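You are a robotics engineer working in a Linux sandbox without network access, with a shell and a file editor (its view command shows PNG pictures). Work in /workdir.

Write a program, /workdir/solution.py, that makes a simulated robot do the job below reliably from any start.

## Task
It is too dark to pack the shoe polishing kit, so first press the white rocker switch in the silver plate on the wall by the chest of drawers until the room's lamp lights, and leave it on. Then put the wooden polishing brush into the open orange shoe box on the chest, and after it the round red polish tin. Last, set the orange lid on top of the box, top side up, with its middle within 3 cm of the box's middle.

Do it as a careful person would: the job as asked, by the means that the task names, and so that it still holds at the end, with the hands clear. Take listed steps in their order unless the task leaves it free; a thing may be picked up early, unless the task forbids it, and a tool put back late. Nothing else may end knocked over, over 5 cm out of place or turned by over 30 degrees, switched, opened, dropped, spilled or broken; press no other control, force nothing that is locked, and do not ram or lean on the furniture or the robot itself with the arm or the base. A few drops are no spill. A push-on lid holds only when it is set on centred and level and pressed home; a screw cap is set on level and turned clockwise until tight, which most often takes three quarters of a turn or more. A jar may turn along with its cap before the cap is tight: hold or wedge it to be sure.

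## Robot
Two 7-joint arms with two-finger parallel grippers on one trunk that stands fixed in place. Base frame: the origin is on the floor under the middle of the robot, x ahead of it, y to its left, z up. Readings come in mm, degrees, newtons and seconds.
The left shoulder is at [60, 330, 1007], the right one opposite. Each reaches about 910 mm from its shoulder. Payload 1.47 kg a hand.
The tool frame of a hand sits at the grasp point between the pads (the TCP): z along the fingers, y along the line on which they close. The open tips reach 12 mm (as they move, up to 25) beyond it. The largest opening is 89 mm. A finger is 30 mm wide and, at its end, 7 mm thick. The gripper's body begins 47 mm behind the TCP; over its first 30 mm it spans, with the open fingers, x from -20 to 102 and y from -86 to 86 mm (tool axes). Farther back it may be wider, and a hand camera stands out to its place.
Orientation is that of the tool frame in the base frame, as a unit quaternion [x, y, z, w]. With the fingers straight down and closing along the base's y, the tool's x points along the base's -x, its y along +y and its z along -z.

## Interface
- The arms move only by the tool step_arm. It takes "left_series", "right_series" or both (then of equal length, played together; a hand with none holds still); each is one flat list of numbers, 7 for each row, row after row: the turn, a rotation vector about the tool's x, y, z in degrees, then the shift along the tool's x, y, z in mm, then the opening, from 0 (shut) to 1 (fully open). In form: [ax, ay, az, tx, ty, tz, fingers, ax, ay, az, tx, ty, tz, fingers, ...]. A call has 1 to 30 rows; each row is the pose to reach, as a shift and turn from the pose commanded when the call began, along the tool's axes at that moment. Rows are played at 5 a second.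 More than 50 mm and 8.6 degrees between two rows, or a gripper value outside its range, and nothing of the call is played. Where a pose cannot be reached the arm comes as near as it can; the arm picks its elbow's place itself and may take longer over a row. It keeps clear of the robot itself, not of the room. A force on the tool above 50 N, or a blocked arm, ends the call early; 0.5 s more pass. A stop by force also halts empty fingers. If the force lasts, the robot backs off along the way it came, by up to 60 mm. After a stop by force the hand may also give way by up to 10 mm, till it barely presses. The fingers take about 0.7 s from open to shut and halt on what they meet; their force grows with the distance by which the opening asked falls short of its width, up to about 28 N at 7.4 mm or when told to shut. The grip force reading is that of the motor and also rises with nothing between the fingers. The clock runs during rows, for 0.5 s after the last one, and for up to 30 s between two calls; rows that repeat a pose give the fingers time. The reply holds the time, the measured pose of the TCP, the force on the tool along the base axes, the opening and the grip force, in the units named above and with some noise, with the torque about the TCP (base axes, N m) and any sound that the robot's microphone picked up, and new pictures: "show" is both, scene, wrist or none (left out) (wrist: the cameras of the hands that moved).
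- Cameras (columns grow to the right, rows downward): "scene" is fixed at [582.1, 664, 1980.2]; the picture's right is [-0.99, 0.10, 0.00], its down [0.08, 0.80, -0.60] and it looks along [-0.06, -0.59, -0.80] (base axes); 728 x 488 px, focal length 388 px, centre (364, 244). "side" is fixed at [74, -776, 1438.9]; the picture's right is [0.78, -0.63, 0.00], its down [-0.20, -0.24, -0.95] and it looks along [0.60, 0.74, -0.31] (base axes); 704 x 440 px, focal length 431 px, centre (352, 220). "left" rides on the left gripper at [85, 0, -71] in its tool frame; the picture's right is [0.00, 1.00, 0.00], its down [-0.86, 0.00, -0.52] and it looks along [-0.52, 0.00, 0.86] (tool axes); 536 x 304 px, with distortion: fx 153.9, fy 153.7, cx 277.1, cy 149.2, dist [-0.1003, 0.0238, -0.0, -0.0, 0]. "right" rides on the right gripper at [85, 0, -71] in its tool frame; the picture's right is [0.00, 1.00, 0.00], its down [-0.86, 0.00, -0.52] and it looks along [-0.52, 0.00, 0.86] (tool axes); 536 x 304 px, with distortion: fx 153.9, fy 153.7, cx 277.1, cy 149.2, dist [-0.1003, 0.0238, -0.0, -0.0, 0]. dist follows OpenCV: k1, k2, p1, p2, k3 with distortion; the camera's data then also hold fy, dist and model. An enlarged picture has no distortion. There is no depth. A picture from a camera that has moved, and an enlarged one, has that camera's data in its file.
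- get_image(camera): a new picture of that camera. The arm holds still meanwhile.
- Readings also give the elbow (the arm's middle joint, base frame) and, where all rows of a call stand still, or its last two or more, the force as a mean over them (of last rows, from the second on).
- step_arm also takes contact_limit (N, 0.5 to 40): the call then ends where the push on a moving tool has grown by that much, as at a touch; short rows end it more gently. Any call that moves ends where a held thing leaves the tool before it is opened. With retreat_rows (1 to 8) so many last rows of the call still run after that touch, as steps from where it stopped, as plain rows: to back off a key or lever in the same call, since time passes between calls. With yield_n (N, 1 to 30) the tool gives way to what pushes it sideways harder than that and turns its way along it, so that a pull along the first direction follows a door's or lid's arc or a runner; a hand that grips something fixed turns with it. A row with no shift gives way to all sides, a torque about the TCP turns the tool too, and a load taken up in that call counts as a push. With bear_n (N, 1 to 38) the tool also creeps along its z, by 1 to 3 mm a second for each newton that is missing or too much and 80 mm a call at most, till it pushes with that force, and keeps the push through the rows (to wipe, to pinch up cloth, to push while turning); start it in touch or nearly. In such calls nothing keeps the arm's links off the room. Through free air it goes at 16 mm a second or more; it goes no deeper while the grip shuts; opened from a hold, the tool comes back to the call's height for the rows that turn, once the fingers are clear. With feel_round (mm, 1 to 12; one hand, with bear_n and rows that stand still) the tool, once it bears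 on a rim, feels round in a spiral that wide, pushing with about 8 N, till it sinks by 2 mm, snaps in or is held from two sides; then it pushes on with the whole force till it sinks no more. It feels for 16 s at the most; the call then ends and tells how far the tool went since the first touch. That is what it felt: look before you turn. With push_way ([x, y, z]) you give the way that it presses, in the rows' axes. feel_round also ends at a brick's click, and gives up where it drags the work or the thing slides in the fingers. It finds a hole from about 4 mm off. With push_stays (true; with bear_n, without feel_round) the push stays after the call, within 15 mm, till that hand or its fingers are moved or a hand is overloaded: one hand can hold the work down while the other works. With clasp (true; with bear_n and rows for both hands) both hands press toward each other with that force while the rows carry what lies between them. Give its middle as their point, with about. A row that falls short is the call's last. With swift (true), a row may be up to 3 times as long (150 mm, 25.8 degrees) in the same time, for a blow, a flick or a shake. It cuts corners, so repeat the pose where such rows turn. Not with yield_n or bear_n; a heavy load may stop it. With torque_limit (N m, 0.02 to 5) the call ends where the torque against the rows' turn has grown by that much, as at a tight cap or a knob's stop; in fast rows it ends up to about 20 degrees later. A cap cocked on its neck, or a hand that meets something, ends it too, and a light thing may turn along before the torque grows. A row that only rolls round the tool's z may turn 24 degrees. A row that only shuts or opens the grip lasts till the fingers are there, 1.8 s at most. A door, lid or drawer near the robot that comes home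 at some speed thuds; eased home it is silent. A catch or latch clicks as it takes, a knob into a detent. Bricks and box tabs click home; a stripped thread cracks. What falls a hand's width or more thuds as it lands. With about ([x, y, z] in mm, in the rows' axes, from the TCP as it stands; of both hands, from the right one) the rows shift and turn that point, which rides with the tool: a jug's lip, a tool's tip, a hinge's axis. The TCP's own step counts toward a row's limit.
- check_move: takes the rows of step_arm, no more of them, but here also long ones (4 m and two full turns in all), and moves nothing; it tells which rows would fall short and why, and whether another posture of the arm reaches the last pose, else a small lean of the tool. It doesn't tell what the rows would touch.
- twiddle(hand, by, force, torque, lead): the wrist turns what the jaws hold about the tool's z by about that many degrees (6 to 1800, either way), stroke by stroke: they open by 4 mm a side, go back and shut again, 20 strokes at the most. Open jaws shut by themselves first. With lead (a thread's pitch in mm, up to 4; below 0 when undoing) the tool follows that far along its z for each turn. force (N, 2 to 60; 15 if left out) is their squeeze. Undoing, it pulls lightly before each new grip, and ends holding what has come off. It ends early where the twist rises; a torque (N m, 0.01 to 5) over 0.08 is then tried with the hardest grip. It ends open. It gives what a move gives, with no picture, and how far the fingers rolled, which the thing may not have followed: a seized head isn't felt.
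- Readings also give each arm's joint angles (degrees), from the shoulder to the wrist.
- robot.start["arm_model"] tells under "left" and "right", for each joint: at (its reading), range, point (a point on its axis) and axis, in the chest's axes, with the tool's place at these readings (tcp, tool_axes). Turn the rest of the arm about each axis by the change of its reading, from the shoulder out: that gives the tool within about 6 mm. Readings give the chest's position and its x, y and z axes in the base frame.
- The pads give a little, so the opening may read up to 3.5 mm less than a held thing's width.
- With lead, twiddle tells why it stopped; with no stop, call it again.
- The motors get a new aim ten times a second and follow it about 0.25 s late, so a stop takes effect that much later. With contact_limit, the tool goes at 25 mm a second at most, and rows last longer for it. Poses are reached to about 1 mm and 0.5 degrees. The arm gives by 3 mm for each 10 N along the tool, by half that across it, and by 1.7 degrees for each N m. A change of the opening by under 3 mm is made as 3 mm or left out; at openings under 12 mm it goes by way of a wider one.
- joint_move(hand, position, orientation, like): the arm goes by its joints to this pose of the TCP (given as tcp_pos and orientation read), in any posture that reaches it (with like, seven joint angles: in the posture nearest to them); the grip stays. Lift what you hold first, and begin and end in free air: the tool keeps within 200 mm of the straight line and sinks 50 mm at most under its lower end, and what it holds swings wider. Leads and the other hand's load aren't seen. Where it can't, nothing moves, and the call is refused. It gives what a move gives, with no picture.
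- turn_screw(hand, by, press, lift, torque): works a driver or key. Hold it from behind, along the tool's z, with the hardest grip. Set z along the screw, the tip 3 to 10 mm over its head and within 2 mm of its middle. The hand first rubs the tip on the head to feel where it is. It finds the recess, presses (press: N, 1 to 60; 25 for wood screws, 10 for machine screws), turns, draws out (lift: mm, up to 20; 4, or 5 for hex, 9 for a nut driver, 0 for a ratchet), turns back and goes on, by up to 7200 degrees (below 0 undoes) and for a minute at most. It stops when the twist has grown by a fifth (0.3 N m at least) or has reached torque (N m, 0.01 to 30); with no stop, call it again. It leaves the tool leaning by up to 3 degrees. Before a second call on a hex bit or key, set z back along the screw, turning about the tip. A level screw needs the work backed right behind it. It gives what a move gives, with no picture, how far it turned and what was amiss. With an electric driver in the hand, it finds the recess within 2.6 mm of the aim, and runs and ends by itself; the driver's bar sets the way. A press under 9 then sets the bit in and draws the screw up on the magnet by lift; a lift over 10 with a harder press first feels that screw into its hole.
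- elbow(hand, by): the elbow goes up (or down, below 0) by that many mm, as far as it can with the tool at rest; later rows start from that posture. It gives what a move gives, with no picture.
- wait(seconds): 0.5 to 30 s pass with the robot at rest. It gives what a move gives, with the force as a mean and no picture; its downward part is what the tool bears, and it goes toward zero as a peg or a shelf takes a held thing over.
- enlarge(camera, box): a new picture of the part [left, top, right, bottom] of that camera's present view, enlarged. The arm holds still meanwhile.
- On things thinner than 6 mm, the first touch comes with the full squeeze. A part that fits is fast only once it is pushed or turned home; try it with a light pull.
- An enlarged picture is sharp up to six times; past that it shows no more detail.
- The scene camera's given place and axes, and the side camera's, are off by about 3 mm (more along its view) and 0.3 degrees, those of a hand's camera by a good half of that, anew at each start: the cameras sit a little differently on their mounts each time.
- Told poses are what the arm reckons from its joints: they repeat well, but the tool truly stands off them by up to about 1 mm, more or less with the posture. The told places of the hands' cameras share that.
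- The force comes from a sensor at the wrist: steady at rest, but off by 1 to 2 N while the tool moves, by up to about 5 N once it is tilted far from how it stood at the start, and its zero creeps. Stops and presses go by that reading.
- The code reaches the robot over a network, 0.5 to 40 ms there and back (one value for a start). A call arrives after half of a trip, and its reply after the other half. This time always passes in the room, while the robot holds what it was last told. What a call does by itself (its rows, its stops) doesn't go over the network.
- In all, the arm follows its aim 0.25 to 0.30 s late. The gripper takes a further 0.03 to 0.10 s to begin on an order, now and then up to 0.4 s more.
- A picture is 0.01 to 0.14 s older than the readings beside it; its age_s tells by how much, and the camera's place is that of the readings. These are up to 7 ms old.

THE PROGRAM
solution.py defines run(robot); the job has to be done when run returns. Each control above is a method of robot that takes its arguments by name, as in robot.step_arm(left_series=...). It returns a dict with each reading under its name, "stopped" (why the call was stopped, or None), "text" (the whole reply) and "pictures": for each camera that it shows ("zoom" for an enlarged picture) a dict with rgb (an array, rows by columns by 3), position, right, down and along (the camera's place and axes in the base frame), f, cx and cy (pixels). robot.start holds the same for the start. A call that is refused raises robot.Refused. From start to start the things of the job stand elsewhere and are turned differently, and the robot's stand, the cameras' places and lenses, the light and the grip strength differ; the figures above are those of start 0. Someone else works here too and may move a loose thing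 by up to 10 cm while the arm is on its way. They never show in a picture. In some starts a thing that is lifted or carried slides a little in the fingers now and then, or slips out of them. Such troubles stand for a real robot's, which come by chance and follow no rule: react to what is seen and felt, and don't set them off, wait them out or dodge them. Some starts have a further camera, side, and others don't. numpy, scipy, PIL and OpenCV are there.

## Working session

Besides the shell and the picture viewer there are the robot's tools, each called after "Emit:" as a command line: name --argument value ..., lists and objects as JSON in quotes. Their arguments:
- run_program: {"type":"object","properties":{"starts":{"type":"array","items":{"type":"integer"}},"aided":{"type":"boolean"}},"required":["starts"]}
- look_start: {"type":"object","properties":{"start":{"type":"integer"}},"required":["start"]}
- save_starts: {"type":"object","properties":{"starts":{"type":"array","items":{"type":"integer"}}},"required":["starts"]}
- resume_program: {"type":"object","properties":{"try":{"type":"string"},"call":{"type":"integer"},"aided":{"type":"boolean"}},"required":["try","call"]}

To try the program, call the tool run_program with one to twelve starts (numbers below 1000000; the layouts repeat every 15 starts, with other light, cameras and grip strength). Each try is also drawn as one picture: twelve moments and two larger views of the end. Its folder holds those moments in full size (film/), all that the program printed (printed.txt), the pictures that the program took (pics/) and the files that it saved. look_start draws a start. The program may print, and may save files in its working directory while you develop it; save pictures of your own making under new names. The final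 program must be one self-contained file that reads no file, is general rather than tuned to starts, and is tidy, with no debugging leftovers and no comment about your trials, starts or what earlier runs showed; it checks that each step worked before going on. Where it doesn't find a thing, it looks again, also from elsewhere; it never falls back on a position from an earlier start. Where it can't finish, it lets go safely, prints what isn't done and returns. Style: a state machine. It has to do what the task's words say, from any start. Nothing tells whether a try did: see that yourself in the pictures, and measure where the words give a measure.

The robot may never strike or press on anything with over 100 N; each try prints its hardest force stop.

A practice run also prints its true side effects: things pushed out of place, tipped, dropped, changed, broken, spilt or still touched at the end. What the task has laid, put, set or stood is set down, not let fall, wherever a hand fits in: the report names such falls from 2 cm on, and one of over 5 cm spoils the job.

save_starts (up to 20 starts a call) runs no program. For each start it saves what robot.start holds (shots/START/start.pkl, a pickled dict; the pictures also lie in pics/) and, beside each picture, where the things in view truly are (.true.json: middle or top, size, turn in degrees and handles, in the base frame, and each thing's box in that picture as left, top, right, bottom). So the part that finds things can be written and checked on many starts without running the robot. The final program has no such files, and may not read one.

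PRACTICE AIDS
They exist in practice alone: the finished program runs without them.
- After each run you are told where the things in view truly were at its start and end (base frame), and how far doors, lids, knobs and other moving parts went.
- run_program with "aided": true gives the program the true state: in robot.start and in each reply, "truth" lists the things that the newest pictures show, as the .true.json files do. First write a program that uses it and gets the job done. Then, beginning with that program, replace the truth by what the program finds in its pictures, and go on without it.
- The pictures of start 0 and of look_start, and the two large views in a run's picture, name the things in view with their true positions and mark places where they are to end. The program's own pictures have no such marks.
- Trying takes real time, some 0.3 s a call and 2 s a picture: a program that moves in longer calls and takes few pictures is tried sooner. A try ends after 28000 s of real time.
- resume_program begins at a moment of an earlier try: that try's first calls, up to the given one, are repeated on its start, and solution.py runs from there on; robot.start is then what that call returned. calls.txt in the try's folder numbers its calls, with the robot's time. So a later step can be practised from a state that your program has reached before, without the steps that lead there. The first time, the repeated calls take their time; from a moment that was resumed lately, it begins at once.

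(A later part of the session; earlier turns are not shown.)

```bash
cd /workdir && cat src/f_arms.py src/g_job.py
```

```text
# ---------------------------------------------------------------- the arms

def rows_to(start, poses, width):
    """The flat list of rows that takes a tool from `start` through the poses."""
    rows, last = [], np.zeros(3)
    for pose in poses:
        step = start.inverse() @ pose
        turn = Rotation.from_matrix(step.axes).as_rotvec(degrees=True)
        if np.linalg.norm(turn - last) > 180:
            turn = turn - 360 * unit(turn)
        rows += [*turn, *step.at, min(width / FULL_OPENING, 1)]
        last = turn
    return [float(value) for value in rows]


class Arms:
    """Moves the hands clear of the room, and takes pictures with them."""

    def __init__(self, robot, room):
        self.robot = robot
        self.room = room
        self.readings = robot.start
        self.order = {hand: FULL_OPENING for hand in HANDS}
        self.load = {}
        self.cast = {}

    def call(self, name, **arguments):
        reply = getattr(self.robot, name)(**arguments)
        if "left_tcp_pos" in reply:
            self.readings = reply
        return reply

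    def pose(self, hand):
        return Pose(np.array(self.readings[hand + "_tcp_pos"], float),
                    Rotation.from_quat(self.readings[hand + "_orientation"]).as_matrix())

    def width(self, hand):
        return float(self.readings[hand + "_grip_width"])

    def force(self, hand):
        return np.array(self.readings[hand + "_force"], float)

    def blocks(self, hand):
        """The hand where it stands, with what it holds."""
        blocks = gripper_blocks(self.width(hand)) + ([self.load[hand][1]] if hand in self.load else [])
        return [block.moved(self.pose(hand)) for block in blocks]

    def route(self, hand, goals, step=40.0, turn=7.5):
        """Poses at even steps from the present one through the goals, never winding the wrist past its ends."""
        here = self.pose(hand)
        angles = attitude_angles(here.axes)
        wound = arm_azimuth(hand, here) + SIDE[hand] * self.readings[hand + "_joint angles"][6]
        angles[0] = wound + wrap(angles[0] - wound)
        poses = []
        for goal in goals:
            change = attitude_angles(goal.axes) - angles
            change[0] = wrap(change[0])
            if abs(change[0]) > 25:
                change[0] = arm_azimuth(hand, goal) + twist(hand, goal) - angles[0]
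            count = int(max(np.linalg.norm(goal.at - here.at) / step,
                            (abs(change[0]) + np.linalg.norm(change[1:])) / turn)) + 1
            poses += [Pose(here.at + share * (goal.at - here.at), attitude(*(angles + share * change)))
                      for share in np.arange(1, count + 1) / count]
            here, angles = goal, angles + change
        return poses

    def reaches(self, hand, goals):
        poses = self.route(hand, goals, 100, 20)
        poses = poses[::-1][::len(poses) // 30 + 1][::-1]
        reply = self.call("check_move", **{hand + "_series": rows_to(self.pose(hand), poses, self.order[hand])})
        if "fall short" in reply["text"]:
            print("   check", hand, len(poses), goals[-1].at.round(), attitude_angles(goals[-1].axes).round(), reply["text"][:330])
        return "fall short" not in reply["text"]

    def play(self, paths, **options):
        series = {hand + "_series": rows_to(self.pose(hand), poses, self.order[hand])
                  for hand, poses in paths.items()}
        return self.call("step_arm", **series, **options)

    def check_load(self, hand):
        if hand in self.load:
            kind = self.load[hand][0]
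            if self.width(hand) < 0.5 * min(kind.size[1:]):
                del self.load[hand]
                raise Setback(f"the {kind.name} slipped out of the fingers")

    def move(self, hand, goal, step=40.0, turn=7.5):
        """Go straight to a pose through free air."""
        for _ in range(2):
            poses = self.route(hand, [goal], step, turn)
            for first in range(0, len(poses), 30):
                stopped = self.play({hand: poses[first:first + 30]})["stopped"]
                self.check_load(hand)
                if stopped:
                    raise Setback(f"the {hand} hand was stopped on its way: {stopped}")
            miss = self.pose(hand).inverse() @ goal
            if np.linalg.norm(miss.at) < 3 and np.trace(miss.axes) > 1 + 2 * np.cos(np.radians(2)):
                return
        raise Setback(f"the {hand} hand did not get to its place")

    def feel(self, hand, goal, limit, step=5.0):
        """Go slowly toward a pose until something is touched, and tell whether that happened."""
        poses = self.route(hand, [goal], step)
        for first in range(0, len(poses), 30):
            stopped = self.play({hand: poses[first:first + 30]}, contact_limit=limit)["stopped"]
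            self.check_load(hand)
            if stopped:
                return True
        return False

    def grip(self, hand, width):
        if width != self.order[hand]:
            self.order[hand] = width
            self.play({hand: [self.pose(hand)] * 2})

    def travel(self, hand, goal):
        """Go to a pose by the shortest of a few ways that is clear of the room and of the other hand."""
        start = self.pose(hand)
        points = gripper_points(round(self.width(hand)))
        if hand in self.load:
            points = np.vstack([points, self.load[hand][1].frame_points()])
        obstacles = self.room.obstacles(without=[kind for kind, _ in self.load.values()])
        other_hand = self.blocks(OTHER[hand])

        def free(pose):
            placed = pose.place(points)
            return min(clearance(placed, obstacles), min(block.distance(placed).min() for block in other_hand) - 20)

        needed = min(10.0, free(start) - 1, free(goal) - 1)
        level = max(start.at[2], goal.at[2])
        ways = [[goal]]
        for rise, back in ((0, 0), (60, 0), (0, 70), (60, 70), (120, 140)):
            x = min(start.at[0], goal.at[0]) - back if back else np.inf
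            over = [pose.at_height(level + rise) for pose in (start, goal)]
            drawn = [pose.shifted(min(0, x - pose.at[0]) * AHEAD) for pose in over]
            stops = [start, over[0], *drawn, over[1], goal]
            ways.append([pose for before, pose in zip(stops, stops[1:])
                         if np.linalg.norm(pose.at - before.at) > 1 or not np.allclose(pose.axes, before.axes)])
        for way in ways:
            if all(free(pose) >= needed for pose in self.route(hand, way, 20, 6)) and self.reaches(hand, way):
                for pose in way:
                    self.move(hand, pose, *((30, 6) if hand in self.load else (45, 8)))
                return
        raise Setback(f"the {hand} hand has no clear way")

    def picture(self, hand):
        own = self.blocks(hand)
        picture = Picture(self.call("get_image", camera=hand)["pictures"][hand],
                          own[:1] + own[6:] + self.blocks(OTHER[hand]), self.cast.get(hand))
        self.cast[hand] = picture.cast
        return picture

    def close_up(self, hand, picture, points):
        """An enlargement of the part of the hand's picture that shows the points, where that gains anything."""
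        pixels = np.clip(picture.pixels(points)[0], 0, picture.extent)
        low, high = np.maximum(pixels.min(0) - 8, 0), np.minimum(pixels.max(0) + 8, picture.extent)
        if ((high - low) / picture.extent).max() > 0.8:
            return picture
        reply = self.call("enlarge", camera=hand, box=[int(value) for value in (*low, *high)])
        return Picture(reply["pictures"]["zoom"], picture.blinds, picture.cast)


# ---------------------------------------------------------------- the job

def camera_at(eye):
    """The tool's pose that has its camera at `eye`, looking straight down."""
    axes = attitude(0, 31.1)
    return Pose(np.array(eye, float) - axes @ CAMERA_MOUNT.at, axes)


def region(middle, half):
    return Block.between(*[(value - half, value + half) for value in middle])


class Job:
    """The state machine. A state is a method that does one step, checks it and returns the next state."""

    TRIES = 6

    def __init__(self, robot):
        self.room = Room()
        self.arms = Arms(robot, self.room)
        self.goals = [("switch on the lamp", self.find_switch),
                      ("put the brush into the box", lambda: self.find_item(BRUSH)),
                      ("put the tin into the box", lambda: self.find_item(TIN)),
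                      ("close the box with its lid", self.find_lid)]
        self.setbacks = 0
        self.rocker = None
        self.item = None
        self.plan = None

    def run(self):
        state = self.goals[0][1]
        while state is not None:
            try:
                state = state()
            except (Setback, self.arms.robot.Refused) as trouble:
                print(f"Trying to {self.goals[0][0]}: {trouble}.")
                self.setbacks += 1
                self.let_go()
                state = self.goals[0][1] if self.setbacks < self.TRIES else None
        print("Not done: " + "; ".join(name for name, _ in self.goals) if self.goals else "The kit is packed.")

    def next_goal(self):
        self.goals.pop(0)
        self.setbacks = 0
        return self.goals[0][1] if self.goals else None

    def let_go(self):
        """Set down what is held, and draw the hands back from whatever they touch."""
        arms = self.arms
        for hand in HANDS:
            try:
                if hand in arms.load:
                    kind, held = arms.load[hand]
                    drop = held.moved(arms.pose(hand)).bottom - self.room.table + 5
                    arms.feel(hand, arms.pose(hand).shifted(-drop * UP), 3)
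                    del arms.load[hand]
                    arms.grip(hand, min(arms.width(hand) + 24, FULL_OPENING))
                pose = arms.pose(hand)
                if pose.axes[2, 2] > -0.6:
                    pose = pose.shifted(-60 * pose.axes[:, 2])
                    arms.move(hand, pose)
                arms.move(hand, pose.at_height(max(pose.at[2], self.room.table + 200)))
                arms.grip(hand, FULL_OPENING)
            except (Setback, arms.robot.Refused) as trouble:
                print(f"Letting go: {trouble}.")

    # ------------------------------------------------------------ looking

    def sight(self, hand, kind, area, tops=None, picture=None):
        """Look for a thing within an area from where the hand stands; note and return its place, if found."""
        room = self.room
        picture = picture or self.arms.picture(hand)
        blinds = [room.things[other] for other in (BOX, LID) if other is not kind and other in room.things]
        if kind in (BOX, LID):
            blinds = [block for block in blinds if block.top > room.table + kind.size[2] + 10]
        tops = tops or [room.table + kind.size[2] * (kind is not CHEST)]
        matches = [search(picture, kind, top, area, blinds) for top in tops]
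        block, score = max(matches, key=lambda match: match[1])
        print("   sight", hand, kind.name, block.at.round(), round(block.pose.yaw), round(score, 2), end=" ")
        if score < 0.35:
            print()
            return None
        margin = replace(block, size=block.size + [24, 24, 0])
        close_up = self.arms.close_up(hand, picture, margin.frame_points() if kind is not CHEST else margin.outline(99)[0])
        block, agreement = refine([close_up], kind, block, blinds)
        print(block.at.round(1), round(block.pose.yaw, 1), round(agreement, 2))
        if agreement < 0.4:
            return None
        room.things[kind] = block
        return block

    def overlook(self, hand, shift=(0, 0)):
        """Take a hand to its post over its own side of the box."""
        room = self.room
        middle = room.things[BOX].at[1] if BOX in room.things else 50
        y = middle + (290 if hand == "left" else -170)
        self.arms.travel(hand, camera_at([room.wall - 320 + shift[0], y + shift[1], room.table + 440]))
        self.arms.grip(hand, FULL_OPENING)

    def find(self, kind, tops=None):
        """Look for a thing on the chest from one place after another."""
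        room = self.room
        area = room.things[CHEST] if kind is not CHEST else Block.between(
            (room.wall - 300, room.wall - 150), (-500, 700), (0, 1))
        hands = HANDS[::-1] if kind is LID else HANDS
        for shift in ((0, 0), (-70, 70), (70, -70)):
            for hand in hands:
                self.overlook(hand, shift)
                block = self.sight(hand, kind, area, tops)
                if block is not None:
                    return block
        room.things.pop(kind, None)
        raise Setback(f"the {kind.name} is not to be seen")

    def has_moved(self, hand, kind, tolerance):
        """Look at a thing again just before working on it, and tell whether it has left its place."""
        before = self.room.things[kind]
        now = self.sight(hand, kind, region(before.at, 130), [before.top])
        if now is None:
            raise Setback(f"the {kind.name} is no longer to be seen where it was")
        turn = 0 if kind is TIN else wrap(now.pose.yaw - before.pose.yaw, 180)
        now = self.room.things[kind] = kind.block(*now.at[:2], now.top, before.pose.yaw + turn)
        return np.linalg.norm(now.at - before.at) + abs(np.radians(turn)) * now.size[0] / 2 > tolerance

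    def choose(self, plans, what):
        for plan in plans[:12]:
            if self.arms.reaches(plan.hand, [plan.approach, plan.pose]):
                return plan
        raise Setback(f"there is no clear way to {what}")

    # ------------------------------------------------------------ the lamp

    def find_switch(self):
        arms = self.arms
        arms.travel("left", Pose(np.array([330.0, 420.0, 1280.0]), attitude(0)))
        for y, z in ((-330, 1300), (-150, 1300), (-500, 1300), (-250, 1200), (-330, 1400)):
            arms.travel("right", Pose(np.array([420.0, y, z]), attitude(0, 80)))
            picture = arms.picture("right")
            guess, _ = find_rocker([picture], [(x, (y - 400, 1020), (y + 400, 1550)) for x in range(620, 921, 50)])
            corners = guess + 100 * np.array(list(product([0], (-1, 1), (-1, 1))))
            far = arms.close_up("right", picture, corners)
            guess, score = find_rocker([far], windows_along(far.eye, guess, range(-140, 141, 7)))
            print("   switch", guess.round(), score)
            if score > 0.035:
                self.room.wall = guess[0]
                arms.travel("right", Pose(guess - 170 * AHEAD, attitude(0, 65)))
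                near = arms.close_up("right", arms.picture("right"), corners - corners.mean(0) + guess)
                self.rocker, score = find_rocker([far, near], windows_along(far.eye, guess, range(-30, 31, 2)))
                print("   switch", self.rocker.round(), score)
                if score > 0.035:
                    return self.press_switch
        raise Setback("the switch is not to be seen")

    def press_switch(self):
        arms = self.arms
        viewpoint = arms.pose("right")
        dark = np.median(arms.picture("right").rgb)
        for height, force in ((-20, 6), (-20, 12), (14, 8)):
            touch = Pose(self.rocker + [-29, 0, height], attitude(0, 65))
            arms.grip("right", 0)
            arms.move("right", touch.shifted(-19 * AHEAD))
            touched = arms.feel("right", touch.shifted(22 * AHEAD), force, step=1.1)
            wall = arms.pose("right").at[0] + 42
            print("   pressed", touched, wall, arms.readings["stopped"], arms.readings.get("heard"))
            arms.move("right", viewpoint)
            arms.grip("right", FULL_OPENING)
            if touched and np.median(arms.picture("right").rgb) > 1.4 * dark:
                self.room.wall = wall
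                arms.cast.clear()
                return self.next_goal
        raise Setback("the lamp did not light")

    # ------------------------------------------------------------ the brush and the tin

    def survey(self):
        for kind in (CHEST, BOX):
            if kind is BOX or kind not in self.room.things:
                self.find(kind)

    def find_item(self, kind):
        self.item = kind
        self.survey()
        self.find(LID)
        self.find(kind)
        if kind is BRUSH:
            self.sight("right", TIN, self.room.things[CHEST])
        return self.reach_item

    def reach_item(self):
        arms, kind = self.arms, self.item
        for _ in range(4):
            plans = packing_plans(self.room, kind, "right") or packing_plans(self.room, kind, "left")
            plan = self.choose(plans, f"take the {kind.name}")
            hold = self.room.things[kind].pose.inverse() @ plan.pose
            self.overlook(OTHER[plan.hand])
            arms.travel(plan.hand, plan.approach)
            arms.grip(plan.hand, plan.width)
            if not (self.has_moved(plan.hand, kind, 7) | self.has_moved(OTHER[plan.hand], BOX, 8)):
                arms.move(plan.hand, (self.room.things[kind].pose @ hold).shifted(100 * UP))
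                self.plan = replace(plan, pose=self.room.things[kind].pose @ hold)
                return self.take_item
        raise Setback(f"the {kind.name} keeps moving")

    def take_item(self):
        arms, kind, plan = self.arms, self.item, self.plan
        hand = plan.hand
        hold = self.room.things[kind].pose.inverse() @ plan.pose
        if arms.feel(hand, plan.pose.shifted(45 * UP), 4):
            raise Setback(f"the hand touched something on its way to the {kind.name}")
        if self.has_moved(hand, kind, 6):
            arms.move(hand, plan.approach)
            return self.reach_item
        grasp = self.room.things[kind].pose @ hold
        arms.move(hand, grasp.shifted(40 * UP))
        if arms.feel(hand, grasp, 4) and arms.pose(hand).at[2] > grasp.at[2] + 4:
            raise Setback(f"the fingers touched something beside the {kind.name}")
        arms.grip(hand, 0)
        print("   width", arms.width(hand))
        if not -12 < arms.width(hand) - kind.size[1] < 8:
            arms.grip(hand, plan.width)
            raise Setback(f"the fingers missed the {kind.name}")
        arms.load[hand] = kind, self.room.things[kind].moved(arms.pose(hand).inverse())
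        arms.move(hand, arms.pose(hand).at_height(plan.approach.at[2]), 25)
        return self.stow_item

    def stow_item(self):
        arms, room, kind, hand = self.arms, self.room, self.item, self.plan.hand
        held = arms.load[hand][1]
        for _ in range(4):
            berth = self.choose(berths(room, kind, hand, held.pose.inverse()), f"put the {kind.name} into the box")
            arms.travel(hand, berth.approach)
            if not self.has_moved(OTHER[hand], BOX, 6):
                break
        else:
            raise Setback("the box keeps moving")
        touched = arms.feel(hand, berth.pose.shifted(-8 * UP), 3)
        print("   stowed", touched, (arms.pose(hand).at - berth.pose.at).round(1), arms.width(hand))
        if not touched or arms.pose(hand).at[2] > berth.pose.at[2] + 20:
            arms.move(hand, berth.approach, 25)
            raise Setback(f"the {kind.name} did not come to stand on the box's floor")
        del arms.load[hand]
        room.things[kind] = held.moved(berth.pose)
        arms.grip(hand, berth.width)
        arms.move(hand, berth.approach, 25)
        return self.next_goal

    # ------------------------------------------------------------ the lid

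    def find_lid(self):
        self.survey()
        box = self.room.things[BOX]
        if self.room.wall - box.outline(99)[0][:, 0].max() < 18:
            return self.make_room
        self.find(LID)
        return self.pinch_lid

    def make_room(self):
        """Draw the box off the wall, far enough for the lid's rim to pass between them."""
        arms, box = self.arms, self.room.things[BOX]
        pull = 24 - (self.room.wall - box.outline(99)[0][:, 0].max())
        frame = Pose.level(*box.at[:2], box.top, wrap(box.pose.yaw, 180))
        inside = frame @ Pose(np.array([CARD + 16 + 10 - box.size[0] / 2, 0, -8]), attitude(0))
        arms.travel("right", inside.shifted(50 * UP))
        if arms.feel("right", inside, 3):
            raise Setback("the fingers touched the box's rim")
        arms.move("right", inside.shifted(-(10 + pull) * frame.axes[:, 0]), 4)
        arms.move("right", arms.pose("right").shifted(6 * frame.axes[:, 0]))
        arms.move("right", arms.pose("right").shifted(60 * UP))
        return self.find_lid

    def pinch_lid(self):
        arms, room = self.arms, self.room
        plan = self.choose(lid_plans(room), "take the lid")
        hold = room.things[LID].pose.inverse() @ plan.pose
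        print("   pinch", hold.at.round(), round(plan.pose.yaw))
        arms.grip("left", plan.width)
        arms.travel("left", plan.approach)
        if arms.feel("left", plan.pose, 4):
            raise Setback("the fingers touched something on their way round the lid")
        arms.grip("left", 0)
        print("   width", arms.width("left"))
        if abs(arms.width("left") - LID.size[2]) > 6:
            arms.grip("left", plan.width)
            raise Setback("the fingers missed the lid")
        arms.load["left"] = LID, room.things[LID].moved(arms.pose("left").inverse())
        arms.move("left", arms.pose("left").at_height(room.things[BOX].top + 42), 25)
        return self.lay_lid

    def lay_lid(self):
        arms, room = self.arms, self.room
        held = arms.load["left"][1]
        rest = self.choose(rests(room, held.pose.inverse()), "lay the lid on the box")
        arms.travel("left", rest.approach)
        touched = arms.feel("left", rest.pose.shifted(-8 * UP), 2.5, step=3)
        print("   laid", touched, (arms.pose("left").at - rest.pose.at).round(1), arms.width("left"), held.moved(rest.pose).at.round(), held.moved(rest.pose).pose.yaw)
        del arms.load["left"]
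        room.things[LID] = held.moved(rest.pose)
        arms.grip("left", rest.width)
        arms.move("left", back_off(arms.pose("left"), room.things[LID]), 20)
        return self.clasp_lid

    def clasp_lid(self):
        arms, room = self.arms, self.room
        self.overlook("left", (0, -60))
        lid = room.things[LID]
        arms.travel("right", camera_at([lid.at[0] - 70, lid.at[1] - 20, lid.top + 290]))
        self.has_moved("right", LID, 0)
        picture = arms.picture("right")
        close_up = arms.close_up("right", picture, replace(room.things[BOX], size=room.things[BOX].size + 24).outline(99)[0])
        cover = replace(room.things[LID], size=room.things[LID].size + [6, 6, 0])
        box, agreement = refine([close_up], BOX, room.things[BOX], [cover])
        print("   covered box", box.at.round(1), box.pose.yaw, agreement)
        if agreement > 0.6:
            room.things[BOX] = box
        box, lid = room.things[BOX], room.things[LID]
        holds, _ = clasp(box, lid)
        outward = unit(holds["left"].at - holds["right"].at)
        for hand in HANDS:
            arms.grip(hand, FULL_OPENING)
            arms.travel(hand, holds[hand].shifted(SIDE[hand] * 14 * outward + 55 * UP))
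        for hand in HANDS:
            if arms.feel(hand, holds[hand].shifted(SIDE[hand] * 14 * outward), 3):
                raise Setback("the fingers touched something beside the lid")
        arms.play({hand: [holds[hand].shifted(SIDE[hand] * gap * outward) for gap in (9, 5, 2, 2)] for hand in HANDS})
        return self.seat_lid

    def carry_lid(self, frames, **options):
        """Take the clasped lid through the frames; the first says where it is now."""
        arms = self.arms
        middle = np.mean([arms.pose(hand).at for hand in HANDS], axis=0)
        paths = {}
        for hand in HANDS:
            pose = arms.pose(hand)
            motions = [frame @ frames[0].inverse() for frame in frames[1:]]
            paths[hand] = [Pose(pose.at + motion.place(middle) - middle, motion.axes @ pose.axes) for motion in motions]
        about = [float(value) for value in arms.pose("right").local(middle)]
        reply = arms.play(paths, clasp=True, bear_n=6, about=about, **options)
        print("   carry", self.clasped().at.round(1), round(self.clasped().yaw, 1), arms.force("left"), arms.force("right"),
              round(np.linalg.norm(arms.pose("left").at - arms.pose("right").at), 1), (reply["stopped"] or "")[:60], reply.get("heard", ""))
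        return reply["stopped"]

    def clasped(self):
        """The frame of the lid between the hands."""
        left, right = self.arms.pose("left"), self.arms.pose("right")
        across = left.at - right.at
        facing = sum(pose.axes[:, 0] * np.sign(pose.axes[:, 0] @ across) for pose in (left, right))
        return Pose.level(*(left.at + right.at) / 2, azimuth(facing) - 90)

    def seat_lid(self):
        arms, box = self.arms, self.room.things[BOX]
        self.carry_lid([self.clasped()] * 6)
        start = self.clasped()
        square = Pose.level(*box.at[:2], start.at[2] + 10, wrap(box.pose.yaw, 180))
        skew = wrap(square.yaw - start.yaw)
        frames = [start.shifted(rise * UP) for rise in (0, 4, 8, 10)]
        frames += [Pose(frames[-1].at, turned(share * skew * UP) @ start.axes) for share in np.linspace(0.1, 1, 10)]
        frames += [Pose(frames[-1].at + share * (square.at - frames[-1].at), square.axes) for share in (0.2, 0.4, 0.6, 0.8, 1, 1)]
        self.carry_lid(frames)
        corner = Pose(np.array([box.size[0] / 2, box.size[1] / 2, -LID.size[2] / 2]))
        steps = [(3, 0.4, 0.4, -2), (7, 1, 1, -4), (7, 1, 1, -8), (7, 1, 1, -12), (7, 1, 1, -16), (7, 1, 1, -16)]
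        steps += [(out, 1, 1, -16) for out in (4, 1, -2, -4, -5, -5)]
        steps += [(-5 - share, 1, 1 - share, -16 - share) for share in (0.2, 0.4, 0.6, 0.8, 1)]
        steps += [(-6 - share, 1 - share, 0, -17 - share) for share in (0.2, 0.4, 0.6, 0.8, 1)]
        steps += [(-7, 0, 0, sink) for sink in (-21, -24, -24)]
        frames = [square @ corner @ Pose(np.array([out, out, sink]), turned([-3 * roll, 2 * pitch, 0])) @ corner.inverse()
                  for out, roll, pitch, sink in steps]
        self.carry_lid([self.clasped()] + frames)
        now = self.clasped()
        self.carry_lid([now] + [now.shifted(-sink * UP) for sink in np.arange(2, 26, 2)], contact_limit=4)
        outward = now.axes[:, 1]
        arms.play({hand: [arms.pose(hand).shifted(SIDE[hand] * gap * outward) for gap in (6, 14, 14)] for hand in HANDS})
        arms.play({hand: [arms.pose(hand).shifted(rise * UP) for rise in (25, 50, 80)] for hand in HANDS})
        return self.check_lid

    def check_lid(self):
        self.overlook("left")
        self.overlook("right")
        self.has_moved("right", LID, 0)
        return self.next_goal


def run(robot):
    Job(robot).run()
```

Emit:
run_program --starts '[0,1,2,3,4,5]' --aided true

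```text
start 0: the program ran to its end; ended at 262 s after 228 calls; force stops 0; side effects: none; picture: runs/016_start0/film.png
truly, at the start (base frame, mm): light switch rocker middle [786.0, -330.0, 1243.0], turned to -7.0 degrees (shut -7.0, open 7.0); black polishing brush middle [427.0, -156.0, 878.0], turned 146.0 degrees; shoe box middle [622.0, 30.0, 918.0], turned 180.0 degrees; sealed shoe polish tin middle [664.0, -157.0, 871.0], turned 142.0 degrees; box lid middle [622.0, 320.0, 878.0], turned 90.0 degrees
truly, at the end (base frame, mm): light switch rocker middle [786.0, -330.0, 1243.0], turned to 7.0 degrees (shut -7.0, open 7.0); black polishing brush middle [548.0, 14.0, 882.0], turned -140.0 degrees; shoe box middle [616.0, 24.0, 918.0], turned 180.0 degrees; sealed shoe polish tin middle [696.0, 62.0, 875.0], turned 153.0 degrees; box lid middle [616.0, 24.0, 963.0], turned 0.0 degrees
truly, parts that move: light switch rocker turns from -7 (shut) to 7 (open) degrees: -7 at the start, -7 to 7 on the way, 7 at the end; top chest drawer slides from 0 (shut) to 313 (open) mm: 0 at the start, 0 to 0 on the way, 0 at the end; second chest drawer slides from 0 (shut) to 313 (open) mm: 0 at the start, 0 to 0 on the way, 0 at the end
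[ 433.1 -158.7  878.5] -33.9 0.87
   width 46.0
   sight left box [629.  33. 918.] 0 0.69 [622.2  33.3 918. ] 0.3 0.94
   stowed True [0.6 0.1 1.1] 46.0
   sight right box [621.  30. 918.] 0 0.91 [622.6  28.6 918. ] 0.0 0.86
   sight left lid [621. 320. 878.] -90 0.88 [619.5 320.5 878. ] -89.5 0.99
   sight right tin [ 664. -156.  871.] 0 0.8 [ 663.8 -156.3  871. ] 0.0 1.0
   sight right tin [ 666. -154.  871.] 0 0.83 [ 665.9 -156.3  871. ] -0.1 1.0
   sight left box [629.  30. 918.] 0 0.87 [622.3  31.7 918. ] 0.3 0.95
   sight right tin [ 650. -148.  871.] 0 0.79 [ 645.8 -146.2  871. ] 0.0 0.95
   sight right tin [ 612. -132.  871.] 0 0.78 [ 612.6 -132.9  871. ] 0.0 1.0
   sight left box [629.  33. 918.] 0 0.85 [622.3  32.2 918. ] 0.4 0.93
   sight right tin [ 612. -131.  871.] 0 0.8 [ 611.2 -132.1  871. ] -0.0 1.0
   sight left box [629.  28. 918.] 0 0.85 [622.3  31.9 918. ] 0.3 0.94
   sight right tin [ 610. -130.  871.] 0 0.8 [ 610.3 -132.9  871. ] -0.0 0.95
   width 73.6
Trying to put the tin into the box: the tin slipped out of the fingers.
   sight right box [627.  30. 918.] 0 0.93 [622.5  28.5 918. ] 0.1 0.74
   sight left lid [621. 320. 878.] -90 0.87 [619.7 320.9 878. ] -89.5 0.99
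   sight right tin [ 616. -138.  871.] 0 0.77 [ 615.3 -139.6  871. ] 0.1 0.86
   sight right tin [ 617. -138.  871.] 0 0.81 [ 616.9 -138.8  871. ] 0.0 1.0
   sight left box [629.  29. 918.] 0 0.86 [622.1  32.4 918. ] 0.3 0.94
   sight right tin [ 616. -137.  871.] 0 0.82 [ 617.  -139.8  871. ] -0.0 0.97
   width 73.6
   sight left box [629.  33. 918.] 0 0.67 [622.4  32.8 918. ] 0.5 0.93
   stowed True [ 0.2 -0.3  1.1] 73.6
   sight right box [621.  30. 918.] 0 0.88 [622.7  28.6 918. ] 0.0 0.82
   sight left lid [621. 320. 878.] -90 0.89 [620.3 320.3 878. ] -89.7 0.98
   pinch [-158.  -90.    2.] 60
   width 35.6
   laid True [ 0.5 -0.2 -1.4] 35.6 [578.  29. 994.] -149.9661465743545
   sight right lid [578.  24. 994.] 30 0.85 [575.2  26.3 994. ] 29.6 0.66
   covered box [620.6  30.5 918. ] 0.1244657702840501 0.6444444444444445
   carry [575.9  25.3 993.4] 29.3 [-3.3  5.4  1.6] [ 3.2 -4.5 -0.6] 228.5  
   carry [ 619.    31.  1003.6] 0.4 [-0.1  5.8 -0.4] [ 0.  -5.4 -0.2] 228.6  
   carry [613.6  23.9 979.7] 0.1 [1.  6.1 0.1] [-0.2 -5.9 -0.7] 228.3  
   carry [613.6  23.8 962.6] 0.0 [ 0.4  1.  -0.3] [ 0.3 -0.9 -0.4] 228.3 stopped in row 11 (left hand): the force on the tool changed 
   sight right lid [582.  -1. 994.] 0 0.63 [583.7  -5.  994. ] 0.1 0.44
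The kit is packed.

start 1: the program ran to its end; ended at 226 s after 184 calls; force stops 1, the hardest at 60 N; side effects: none; picture: runs/016_start1/film.png
truly, at the start (base frame, mm): light switch rocker middle [686.0, -330.0, 1243.0], turned to -7.0 degrees (shut -7.0, open 7.0); black polishing brush middle [437.0, -212.0, 878.0], turned 161.0 degrees; shoe box middle [467.0, 16.0, 918.0], turned -167.0 degrees; sealed shoe polish tin middle [646.0, -210.0, 871.0], turned -145.0 degrees; box lid middle [512.0, 320.0, 878.0], turned 90.0 degrees
truly, at the end (base frame, mm): light switch rocker middle [686.0, -330.0, 1243.0], turned to 7.0 degrees (shut -7.0, open 7.0); black polishing brush middle [406.0, -12.0, 882.0], turned -137.0 degrees; shoe box middle [463.0, 8.0, 918.0], turned -167.0 degrees; sealed shoe polish tin middle [522.0, 44.0, 875.0], turned -102.0 degrees; box lid middle [463.0, 8.0, 963.0], turned 13.0 degrees
truly, parts that move: light switch rocker turns from -7 (shut) to 7 (open) degrees: -7 at the start, -7 to 7 on the way, 7 at the end; top chest drawer slides from 0 (shut) to 313 (open) mm: 0 at the start, 0 to 0 on the way, 0 at the end; second chest drawer slides from 0 (shut) to 313 (open) mm: 0 at the start, 0 to 0 on the way, 0 at the end
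. ] -0.0 1.0
   sight right brush [ 440. -212.  879.] -20 0.92 [ 439.8 -212.2  878.5] -19.0 1.0
   sight left box [474.   6. 918.] 15 0.75 [472.2  11.2 918. ] 13.4 0.49
   sight right brush [ 442. -213.  879.] -20 0.92 [ 439.7 -212.9  878.5] -19.1 0.99
   width 45.6
   sight left box [473.   7. 918.] 15 0.67 [472.   11.1 918. ] 13.5 0.62
   stowed True [0.8 0.7 1. ] 45.6
   sight right box [471.  19. 918.] 10 0.85 [468.   16.5 918. ] 13.2 0.94
   sight left lid [513. 315. 878.] -90 0.84 [513.5 314.9 878. ] -89.7 0.99
   sight right tin [ 644. -206.  871.] 0 0.8 [ 646.2 -208.1  871. ] 0.0 1.0
   sight right tin [ 648. -209.  871.] 0 0.83 [ 647.1 -209.6  871. ] 0.0 1.0
   sight left box [474.   7. 918.] 15 0.82 [473.5   4.6 918. ] 13.4 0.49
   sight right tin [ 646. -208.  871.] 0 0.83 [ 647.2 -209.2  871. ] -0.0 1.0
   sight left box [474.   6. 918.] 15 0.82 [473.5   5.1 918. ] 13.5 0.5
   sight right tin [ 646. -207.  871.] 0 0.83 [ 647.2 -209.5  871. ] -0.0 1.0
   width 74.5
   sight left box [475.   6. 918.] 15 0.7 [472.   11.5 918. ] 13.4 0.55
   sight left box [473.   7. 918.] 15 0.69 [466.9  10.2 918. ] 13.4 0.57
   stowed True [-0.3  0.7  1.2] 74.5
   sight right box [471.  19. 918.] 10 0.81 [468.1  16.6 918. ] 13.2 0.95
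   sight left lid [513. 320. 878.] -90 0.84 [513.7 314.9 878. ] -89.7 0.99
   pinch [-158.  -45.    2.] 0
Trying to close the box with its lid: the left hand did not get to its place.
Letting go: the left hand was stopped on its way: stopped in row 2 (left hand): the force on the tool passed its limit at 60 N (the readings are from after the stop); the commanded pose is now the measured one.
   sight right box [471.  19. 918.] 10 0.81 [468.   16.8 918. ] 13.2 0.94
   sight left lid [513. 320. 878.] -90 0.84 [516.4 319.  878. ] -90.2 0.96
   pinch [-157.  -75.    2.] 20
   width 35.1
   laid True [-1.  -0.5 -2.8] 35.1 [468.  17. 994.] -126.80886946282503
   sight right lid [463.  23. 994.] 55 0.86 [463.6  20.  994. ] 53.4 0.92
   covered box [468.1  17.  918. ] 13.332852737876692 0.7
   carry [464.6  19.1 994.4] 53.3 [-5.5  3.8  1.5] [ 4.7 -5.3  0.2] 228.7  
   carry [ 465.9   17.  1003.4] 13.4 [-1.8  5.6  0.3] [ 1.1 -5.9 -0.3] 229.2  
   carry [463.4   8.7 980.8] 13.4 [-2.2  6.2  0.3] [ 2.  -5.6 -0.2] 229.4  
   carry [463.8   8.5 963. ] 13.4 [-0.4  0.6 -0.3] [-0.1 -1.  -0.1] 229.5 stopped in row 12 (right hand): the force on the tool change 
   sight right lid [442. -13. 994.] 15 0.63 [442.1 -20.1 994. ] 13.3 0.5
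The kit is packed.

start 2: the program ran to its end; ended at 277 s after 219 calls; force stops 0; side effects: none; picture: runs/016_start2/film.png
truly, at the start (base frame, mm): light switch rocker middle [786.0, -280.0, 1243.0], turned to -7.0 degrees (shut -7.0, open 7.0); black polishing brush middle [594.0, -119.0, 878.0], turned -82.0 degrees; shoe box middle [631.0, 80.0, 918.0], turned 180.0 degrees; sealed shoe polish tin middle [739.0, -97.0, 871.0], turned -129.0 degrees; box lid middle [631.0, 370.0, 878.0], turned 90.0 degrees
truly, at the end (base frame, mm): light switch rocker middle [786.0, -280.0, 1243.0], turned to 7.0 degrees (shut -7.0, open 7.0); black polishing brush middle [555.0, 82.0, 882.0], turned 40.0 degrees; shoe box middle [620.0, 80.0, 918.0], turned 180.0 degrees; sealed shoe polish tin middle [689.0, 96.0, 875.0], turned -139.0 degrees; box lid middle [631.0, 370.0, 878.0], turned 90.0 degrees
truly, parts that move: light switch rocker turns from -7 (shut) to 7 (open) degrees: -7 at the start, -7 to 7 on the way, 7 at the end; top chest drawer slides from 0 (shut) to 313 (open) mm: 0 at the start, 0 to 0 on the way, 0 at the end; second chest drawer slides from 0 (shut) to 313 (open) mm: 0 at the start, 0 to 0 on the way, 0 at the end
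95. -125.  878.] -80 0.88 [ 592.8 -120.3  878.5] -81.1 0.84
   width 46.1
   sight left box [635.  83. 918.] 0 0.72 [628.6  82.3 918. ] 0.2 0.95
   stowed True [0.6 1.  1.2] 46.1
   sight right box [635.  78. 918.] 0 0.93 [632.7  76.9 918. ] -0.2 0.94
   sight left lid [624. 374. 878.] -90 0.87 [627.8 371.7 878. ] -90.0 0.99
   sight right tin [736. -98. 871.] 0 0.8 [740.3 -98.8 871. ] -0.0 1.0
   sight right tin [742. -94. 871.] 0 0.84 [741.7 -95.5 871. ] 0.1 1.0
   sight left box [634.  78. 918.] 0 0.88 [628.8  81.5 918. ] 0.3 0.93
   sight right tin [741. -94. 871.] 0 0.82 [741.8 -95.3 871. ] -0.0 1.0
   width 74.1
   sight left box [635.  82. 918.] 0 0.72 [629.1  81.9 918. ] 0.5 0.91
   stowed True [-0.2 -0.1  5.1] 73.6
   sight right box [635.  78. 918.] 0 0.91 [632.   77.1 918. ] -0.2 0.93
   sight right box [625.  78. 918.] 0 0.88 [620.9  76.9 918. ] -0.4 0.94
   sight left lid [624. 374. 878.] -90 0.86 [627.7 371.9 878. ] -90.0 0.99
   pinch [-157.   15.    2.] 40
Trying to close the box with its lid: the fingers touched something on their way round the lid.
   sight right box [625.  78. 918.] 0 0.89 [622.   76.7 918. ] -0.4 0.94
   sight left lid [624. 374. 878.] -90 0.86 [628.  371.7 878. ] -89.9 0.99
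   pinch [-158.   15.    2.] 40
Trying to close the box with its lid: the fingers touched something on their way round the lid.
   sight right box [625.  78. 918.] 0 0.89 [621.9  76.7 918. ] -0.4 0.92
   sight left lid [624. 374. 878.] -90 0.87 [628.1 371.6 878. ] -89.9 0.99
   pinch [-157.   15.    2.] 40
Trying to close the box with its lid: the fingers touched something on their way round the lid.
   sight right box [625.  78. 918.] 0 0.88 [622.   76.7 918. ] -0.3 0.95
   sight left lid [624. 374. 878.] -90 0.87 [628.1 371.9 878. ] -89.9 0.99
   pinch [-157.   15.    2.] 40
Trying to close the box with its lid: the fingers touched something on their way round the lid.
   sight right box [625.  78. 918.] 0 0.89 [621.9  76.7 918. ] -0.3 0.94
   sight left lid [624. 374. 878.] -90 0.87 [627.7 371.4 878. ] -90.0 0.99
   pinch [-158.   15.    2.] 40
Trying to close the box with its lid: the fingers touched something on their way round the lid.
   sight right box [625.  78. 918.] 0 0.89 [621.8  76.8 918. ] -0.4 0.94
   sight left lid [624. 374. 878.] -90 0.89 [627.2 371.5 878. ] -89.9 0.99
   pinch [-157.   15.    2.] 40
Trying to close the box with its lid: the fingers touched something on their way round the lid.
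Not done: close the box with its lid

start 3: the program ran to its end; ended at 299 s after 251 calls; force stops 0; side effects: none; picture: runs/016_start3/film.png
truly, at the start (base frame, mm): light switch rocker middle [786.0, -280.0, 1243.0], turned to -7.0 degrees (shut -7.0, open 7.0); black polishing brush middle [426.0, 100.0, 878.0], turned 78.0 degrees; shoe box middle [635.0, 86.0, 918.0], turned 179.0 degrees; sealed shoe polish tin middle [714.0, -119.0, 871.0], turned 26.0 degrees; box lid middle [598.0, 370.0, 878.0], turned 90.0 degrees
truly, at the end (base frame, mm): light switch rocker middle [786.0, -280.0, 1243.0], turned to 7.0 degrees (shut -7.0, open 7.0); black polishing brush middle [685.0, 84.0, 882.0], turned -1.0 degrees; shoe box middle [620.0, 85.0, 918.0], turned 179.0 degrees; sealed shoe polish tin middle [558.0, 78.0, 875.0], turned 15.0 degrees; box lid middle [598.0, 370.0, 878.0], turned 90.0 degrees
truly, parts that move: light switch rocker turns from -7 (shut) to 7 (open) degrees: -7 at the start, -7 to 7 on the way, 7 at the end; top chest drawer slides from 0 (shut) to 313 (open) mm: 0 at the start, 0 to 0 on the way, 0 at the end; second chest drawer slides from 0 (shut) to 313 (open) mm: 0 at the start, 0 to 0 on the way, 0 at the end
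t hand would fall short: row 3, 4 (row 3: joint 1 at its end (1 is at the shoulder); short by 41.0 mm and 5.0 degrees; another posture of the arm reaches the last pose)
   check right 8 [571.  88. 888.] [-41.  10.   0.] right hand would fall short: row 4, 5, 6, 7, 8 (row 4: joint 1 at its end (1 is at the shoulder); short by 7.0 mm and 3.0 degrees; another posture of the arm reaches the last pose)
   check right 5 [580.  95. 888.] [29. 10.  0.] right hand would fall short: row 3, 4, 5 (row 3: joint 1 at its end (1 is at the shoulder); short by 58.0 mm and 7.0 degrees; another posture of the arm reaches the last pose)
   sight left box [642.  87. 918.] 0 0.72 [635.7  86.7 918. ] -0.6 0.95
   stowed True [ 1.1 -0.1  0.6] 74.5
   sight right box [640.  88. 918.] 0 0.84 [634.9  84.5 918. ] -0.6 0.82
   sight right box [624.  88. 918.] 0 0.83 [620.3  83.6 918. ] -1.0 0.82
   sight left lid [600. 367. 878.] -90 0.87 [599.  369.4 878. ] -90.0 0.99
   pinch [-158.   45.    2.] 40
Trying to close the box with its lid: the fingers touched something on their way round the lid.
   sight right box [624.  88. 918.] 0 0.83 [620.6  83.7 918. ] -0.9 0.82
   sight left lid [600. 367. 878.] -90 0.87 [598.7 369.4 878. ] -90.0 0.99
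   pinch [-158.   45.    2.] 40
Trying to close the box with its lid: the fingers touched something on their way round the lid.
   sight right box [624.  88. 918.] 0 0.83 [620.7  83.7 918. ] -0.9 0.82
   sight left lid [600. 367. 878.] -90 0.87 [598.6 369.3 878. ] -90.0 0.99
   pinch [-158.   45.    2.] 40
Trying to close the box with its lid: the fingers touched something on their way round the lid.
   sight right box [624.  88. 918.] 0 0.83 [620.8  83.7 918. ] -0.9 0.81
   sight left lid [600. 367. 878.] -90 0.87 [598.8 369.2 878. ] -89.9 0.99
   pinch [-158.   45.    2.] 40
Trying to close the box with its lid: the fingers touched something on their way round the lid.
   sight right box [624.  88. 918.] 0 0.83 [620.7  83.6 918. ] -0.9 0.82
   sight left lid [600. 367. 878.] -90 0.87 [598.7 369.1 878. ] -89.9 0.99
   pinch [-158.   45.    2.] 40
Trying to close the box with its lid: the fingers touched something on their way round the lid.
   sight right box [624.  88. 918.] 0 0.83 [620.7  83.7 918. ] -0.9 0.82
   sight left lid [600. 373. 878.] -90 0.87 [598.7 369.4 878. ] -90.0 0.99
   pinch [-157.   45.    2.] 40
Trying to close the box with its lid: the fingers touched something on their way round the lid.
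Not done: close the box with its lid

start 4: the program ran to its end; ended at 203 s after 151 calls; force stops 0; side effects: none; picture: runs/016_start4/film.png
truly, at the start (base frame, mm): light switch rocker middle [786.0, -280.0, 1243.0], turned to -7.0 degrees (shut -7.0, open 7.0); black polishing brush middle [531.0, -73.0, 878.0], turned 12.0 degrees; shoe box middle [536.0, 80.0, 918.0], turned -180.0 degrees; sealed shoe polish tin middle [697.0, -156.0, 871.0], turned 85.0 degrees; box lid middle [536.0, 370.0, 878.0], turned 90.0 degrees
truly, at the end (base frame, mm): light switch rocker middle [786.0, -280.0, 1243.0], turned to 7.0 degrees (shut -7.0, open 7.0); black polishing brush middle [443.0, 71.0, 882.0], turned 110.0 degrees; shoe box middle [532.0, 73.0, 918.0], turned 180.0 degrees; sealed shoe polish tin middle [604.0, 88.0, 875.0], turned 105.0 degrees; box lid middle [532.0, 73.0, 963.0], turned 0.0 degrees
truly, parts that move: light switch rocker turns from -7 (shut) to 7 (open) degrees: -7 at the start, -7 to 7 on the way, 7 at the end; top chest drawer slides from 0 (shut) to 313 (open) mm: 0 at the start, 0 to 0 on the way, 0 at the end; second chest drawer slides from 0 (shut) to 313 (open) mm: 0 at the start, 0 to 0 on the way, 0 at the end
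   switch [ 798. -279. 1241.] 0.08758209645748138
   switch [ 784. -280. 1244.] 0.07577899098396301
   pressed True 799.1 stopped in row 23 (right hand): the force on the tool changed by as much as was asked; the commanded pose now lies on the row's line, as far along as the tool got click
   sight right chest [582. 149. 430.] 0 0.43 [579.2 146.2 430. ] 0.1 0.55
   sight right box [541.  79. 918.] 0 0.85 [536.6  78.8 918. ] 0.2 0.94
   sight left lid [537. 375. 878.] -90 0.92 [536.7 370.6 878. ] -89.9 1.0
   sight right brush [531. -73. 879.] 10 0.8 [532.1 -73.2 878.5] 12.2 1.0
   sight right tin [ 696. -154.  871.] 0 0.8 [ 697.5 -155.4  871. ] -0.0 1.0
   sight right brush [534. -74. 879.] 10 0.78 [532.4 -73.4 878.5] 12.6 1.0
   sight left box [543.  80. 918.] 0 0.82 [537.6  79.4 918. ] -0.1 0.97
   sight right brush [534. -74. 879.] 10 0.84 [532.  -74.3 878.5] 12.3 0.86
   width 48.6
   sight left box [544.  80. 918.] 0 0.66 [537.7  81.1 918. ] -0.2 0.94
   stowed True [0.2 0.3 0.9] 48.6
   sight right box [541.  79. 918.] 0 0.84 [536.9  79.1 918. ] 0.1 0.92
   sight left lid [537. 375. 878.] -90 0.92 [536.3 370.6 878. ] -89.9 1.0
   sight right tin [ 696. -154.  871.] 0 0.79 [ 697.3 -154.8  871. ] 0.0 1.0
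   sight right tin [ 699. -156.  871.] 0 0.82 [ 699.4 -155.6  871. ] 0.0 1.0
   sight left box [543.  75. 918.] 0 0.82 [537.7  78.8 918. ] -0.1 0.94
   sight right tin [ 701. -154.  871.] 0 0.83 [ 699.5 -156.1  871. ] 0.0 1.0
   width 73.9
   sight left box [544.  80. 918.] 0 0.69 [537.3  80.2 918. ] 0.3 0.94
   stowed True [ 0.3 -0.1  0.9] 73.9
   sight right box [541.  79. 918.] 0 0.8 [536.8  79.3 918. ] 0.2 0.92
   sight left lid [537. 375. 878.] -90 0.92 [536.3 370.5 878. ] -89.9 1.0
   pinch [-158.  -90.    2.] 60
   width 35.5
   laid True [-0.6  0.3 -2.7] 35.5 [537.  79. 994.] -154.84405786253674
   sight right lid [538.  80. 994.] 25 0.87 [534.1  79.  994. ] 24.8 0.82
   covered box [536.8  79.3 918. ] 0.15594213746329597 0.0
   carry [535.   78.4 993.3] 24.7 [-3.5  6.9 -0.2] [ 3.4 -7.  -0.1] 229.0  
   carry [ 534.4   79.8 1004.2] 0.6 [ 0.6  5.6 -0.8] [-0.6 -5.8  0.2] 228.7  
   carry [529.6  72.7 978.9] -0.0 [ 0.1  6.2 -0.2] [ 0.6 -5.6  0.1] 229.0  
   carry [530.4  73.  961.8] 0.0 [ 0.   0.2 -0.5] [ 0.  -0.2 -0.1] 229.1 stopped in row 12 (left hand): the force on the tool changed 
   sight right lid [506.  51. 994.] 0 0.65 [510.   45.2 994. ] 0.2 0.49
The kit is packed.

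start 5: the program ran to its end; ended at 209 s after 150 calls; force stops 0; side effects: none; picture: runs/016_start5/film.png
truly, at the start (base frame, mm): light switch rocker middle [736.0, -330.0, 1243.0], turned to -7.0 degrees (shut -7.0, open 7.0); black polishing brush middle [391.0, -196.0, 878.0], turned -132.0 degrees; shoe box middle [541.0, 14.0, 918.0], turned -3.0 degrees; sealed shoe polish tin middle [536.0, -214.0, 871.0], turned 113.0 degrees; box lid middle [550.0, 320.0, 878.0], turned 90.0 degrees
truly, at the end (base frame, mm): light switch rocker middle [736.0, -330.0, 1243.0], turned to 7.0 degrees (shut -7.0, open 7.0); black polishing brush middle [467.0, 3.0, 882.0], turned -144.0 degrees; shoe box middle [535.0, 7.0, 918.0], turned -4.0 degrees; sealed shoe polish tin middle [605.0, 21.0, 875.0], turned 129.0 degrees; box lid middle [535.0, 7.0, 963.0], turned -4.0 degrees
truly, parts that move: light switch rocker turns from -7 (shut) to 7 (open) degrees: -7 at the start, -7 to 7 on the way, 7 at the end; top chest drawer slides from 0 (shut) to 313 (open) mm: 0 at the start, 0 to 0 on the way, 0 at the end; second chest drawer slides from 0 (shut) to 313 (open) mm: 0 at the start, 0 to 0 on the way, 0 at the end
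   switch [ 741. -332. 1242.] 0.08131539821624756
   switch [ 735. -331. 1245.] 0.06863360852003098
   pressed True 748.7 stopped in row 21 (right hand): the force on the tool changed by as much as was asked; the commanded pose now lies on the row's line, as far along as the tool got click
   sight right chest [531. 102. 430.] 0 0.48 [528.4  93.9 430. ] -0.2 0.44
   sight right box [545.  16. 918.] -5 0.87 [543.6  12.1 918. ] -3.7 0.96
   sight left lid [548. 323. 878.] -90 0.93 [547.8 318.6 878. ] -90.1 0.98
   sight right brush [ 396. -195.  879.] 45 0.84 [ 393.  -197.2  878.5] 47.5 1.0
   sight right tin [ 537. -213.  871.] 0 0.81 [ 538.1 -215.9  871. ] -0.0 1.0
   sight right brush [ 395. -192.  879.] 45 0.89 [ 394.3 -194.   878.5] 47.6 0.99
   sight left box [539.  13. 918.] -5 0.84 [538.6  15.1 918. ] -3.6 0.9
   sight right brush [ 393. -195.  879.] 45 0.87 [ 392.9 -194.9  878.5] 47.7 1.0
   width 45.6
   sight left box [540.  11. 918.] -5 0.66 [538.7  15.1 918. ] -3.5 0.93
   stowed True [-0.1  0.7  1. ] 45.6
   sight right box [545.  16. 918.] -5 0.86 [543.8  12.3 918. ] -3.7 0.94
   sight left lid [548. 323. 878.] -90 0.93 [547.8 318.6 878. ] -90.1 0.98
   sight right tin [ 540. -213.  871.] 0 0.8 [ 538.5 -215.7  871. ] 0.0 0.99
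   sight right tin [ 537. -214.  871.] 0 0.83 [ 538.3 -214.2  871. ] -0.0 1.0
   sight left box [539.  13. 918.] -5 0.85 [538.7  15.1 918. ] -3.6 0.93
   sight right tin [ 537. -212.  871.] 0 0.85 [ 538.  -214.1  871. ] 0.0 1.0
   width 73.6
   sight left box [540.  11. 918.] 0 0.71 [539.1  14.9 918. ] -3.6 0.86
   stowed True [0.2 0.8 1.1] 73.6
   sight right box [545.  16. 918.] -5 0.84 [543.8  12.3 918. ] -3.7 0.93
   sight left lid [548. 323. 878.] -90 0.93 [547.8 318.5 878. ] -90.1 0.99
   pinch [-158.  -90.    2.] 60
   width 35.5
   laid True [ 0.6 -0.2 -1.4] 35.5 [544.  12. 994.] -143.72614989322028
   sight right lid [550.  13. 994.] 35 0.86 [547.5  10.1 994. ] 36.0 0.94
   covered box [543.9  12.4 918. ] -3.872454897261066 0.6666666666666666
   carry [548.8   8.4 994. ] 35.5 [-4.7  5.2  0.8] [ 5.  -5.2 -0.8] 229.4  
   carry [ 541.5   13.5 1003.8] -3.6 [0.  6.2 0.2] [ 0.5 -6.4 -0.4] 228.3  
   carry [536.2   6.2 980. ] -3.8 [0.9 6.3 0.3] [ 0.8 -6.3 -0.4] 228.3  
   carry [536.8   6.2 962.6] -3.8 [0.3 0.4 0.3] [ 0.3 -1.  -0.4] 228.3 stopped in row 12 (left hand): the force on the tool changed 
   sight right lid [543. -18. 994.] -5 0.68 [542.  -21.2 994. ] -3.9 0.41
The kit is packed.
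```

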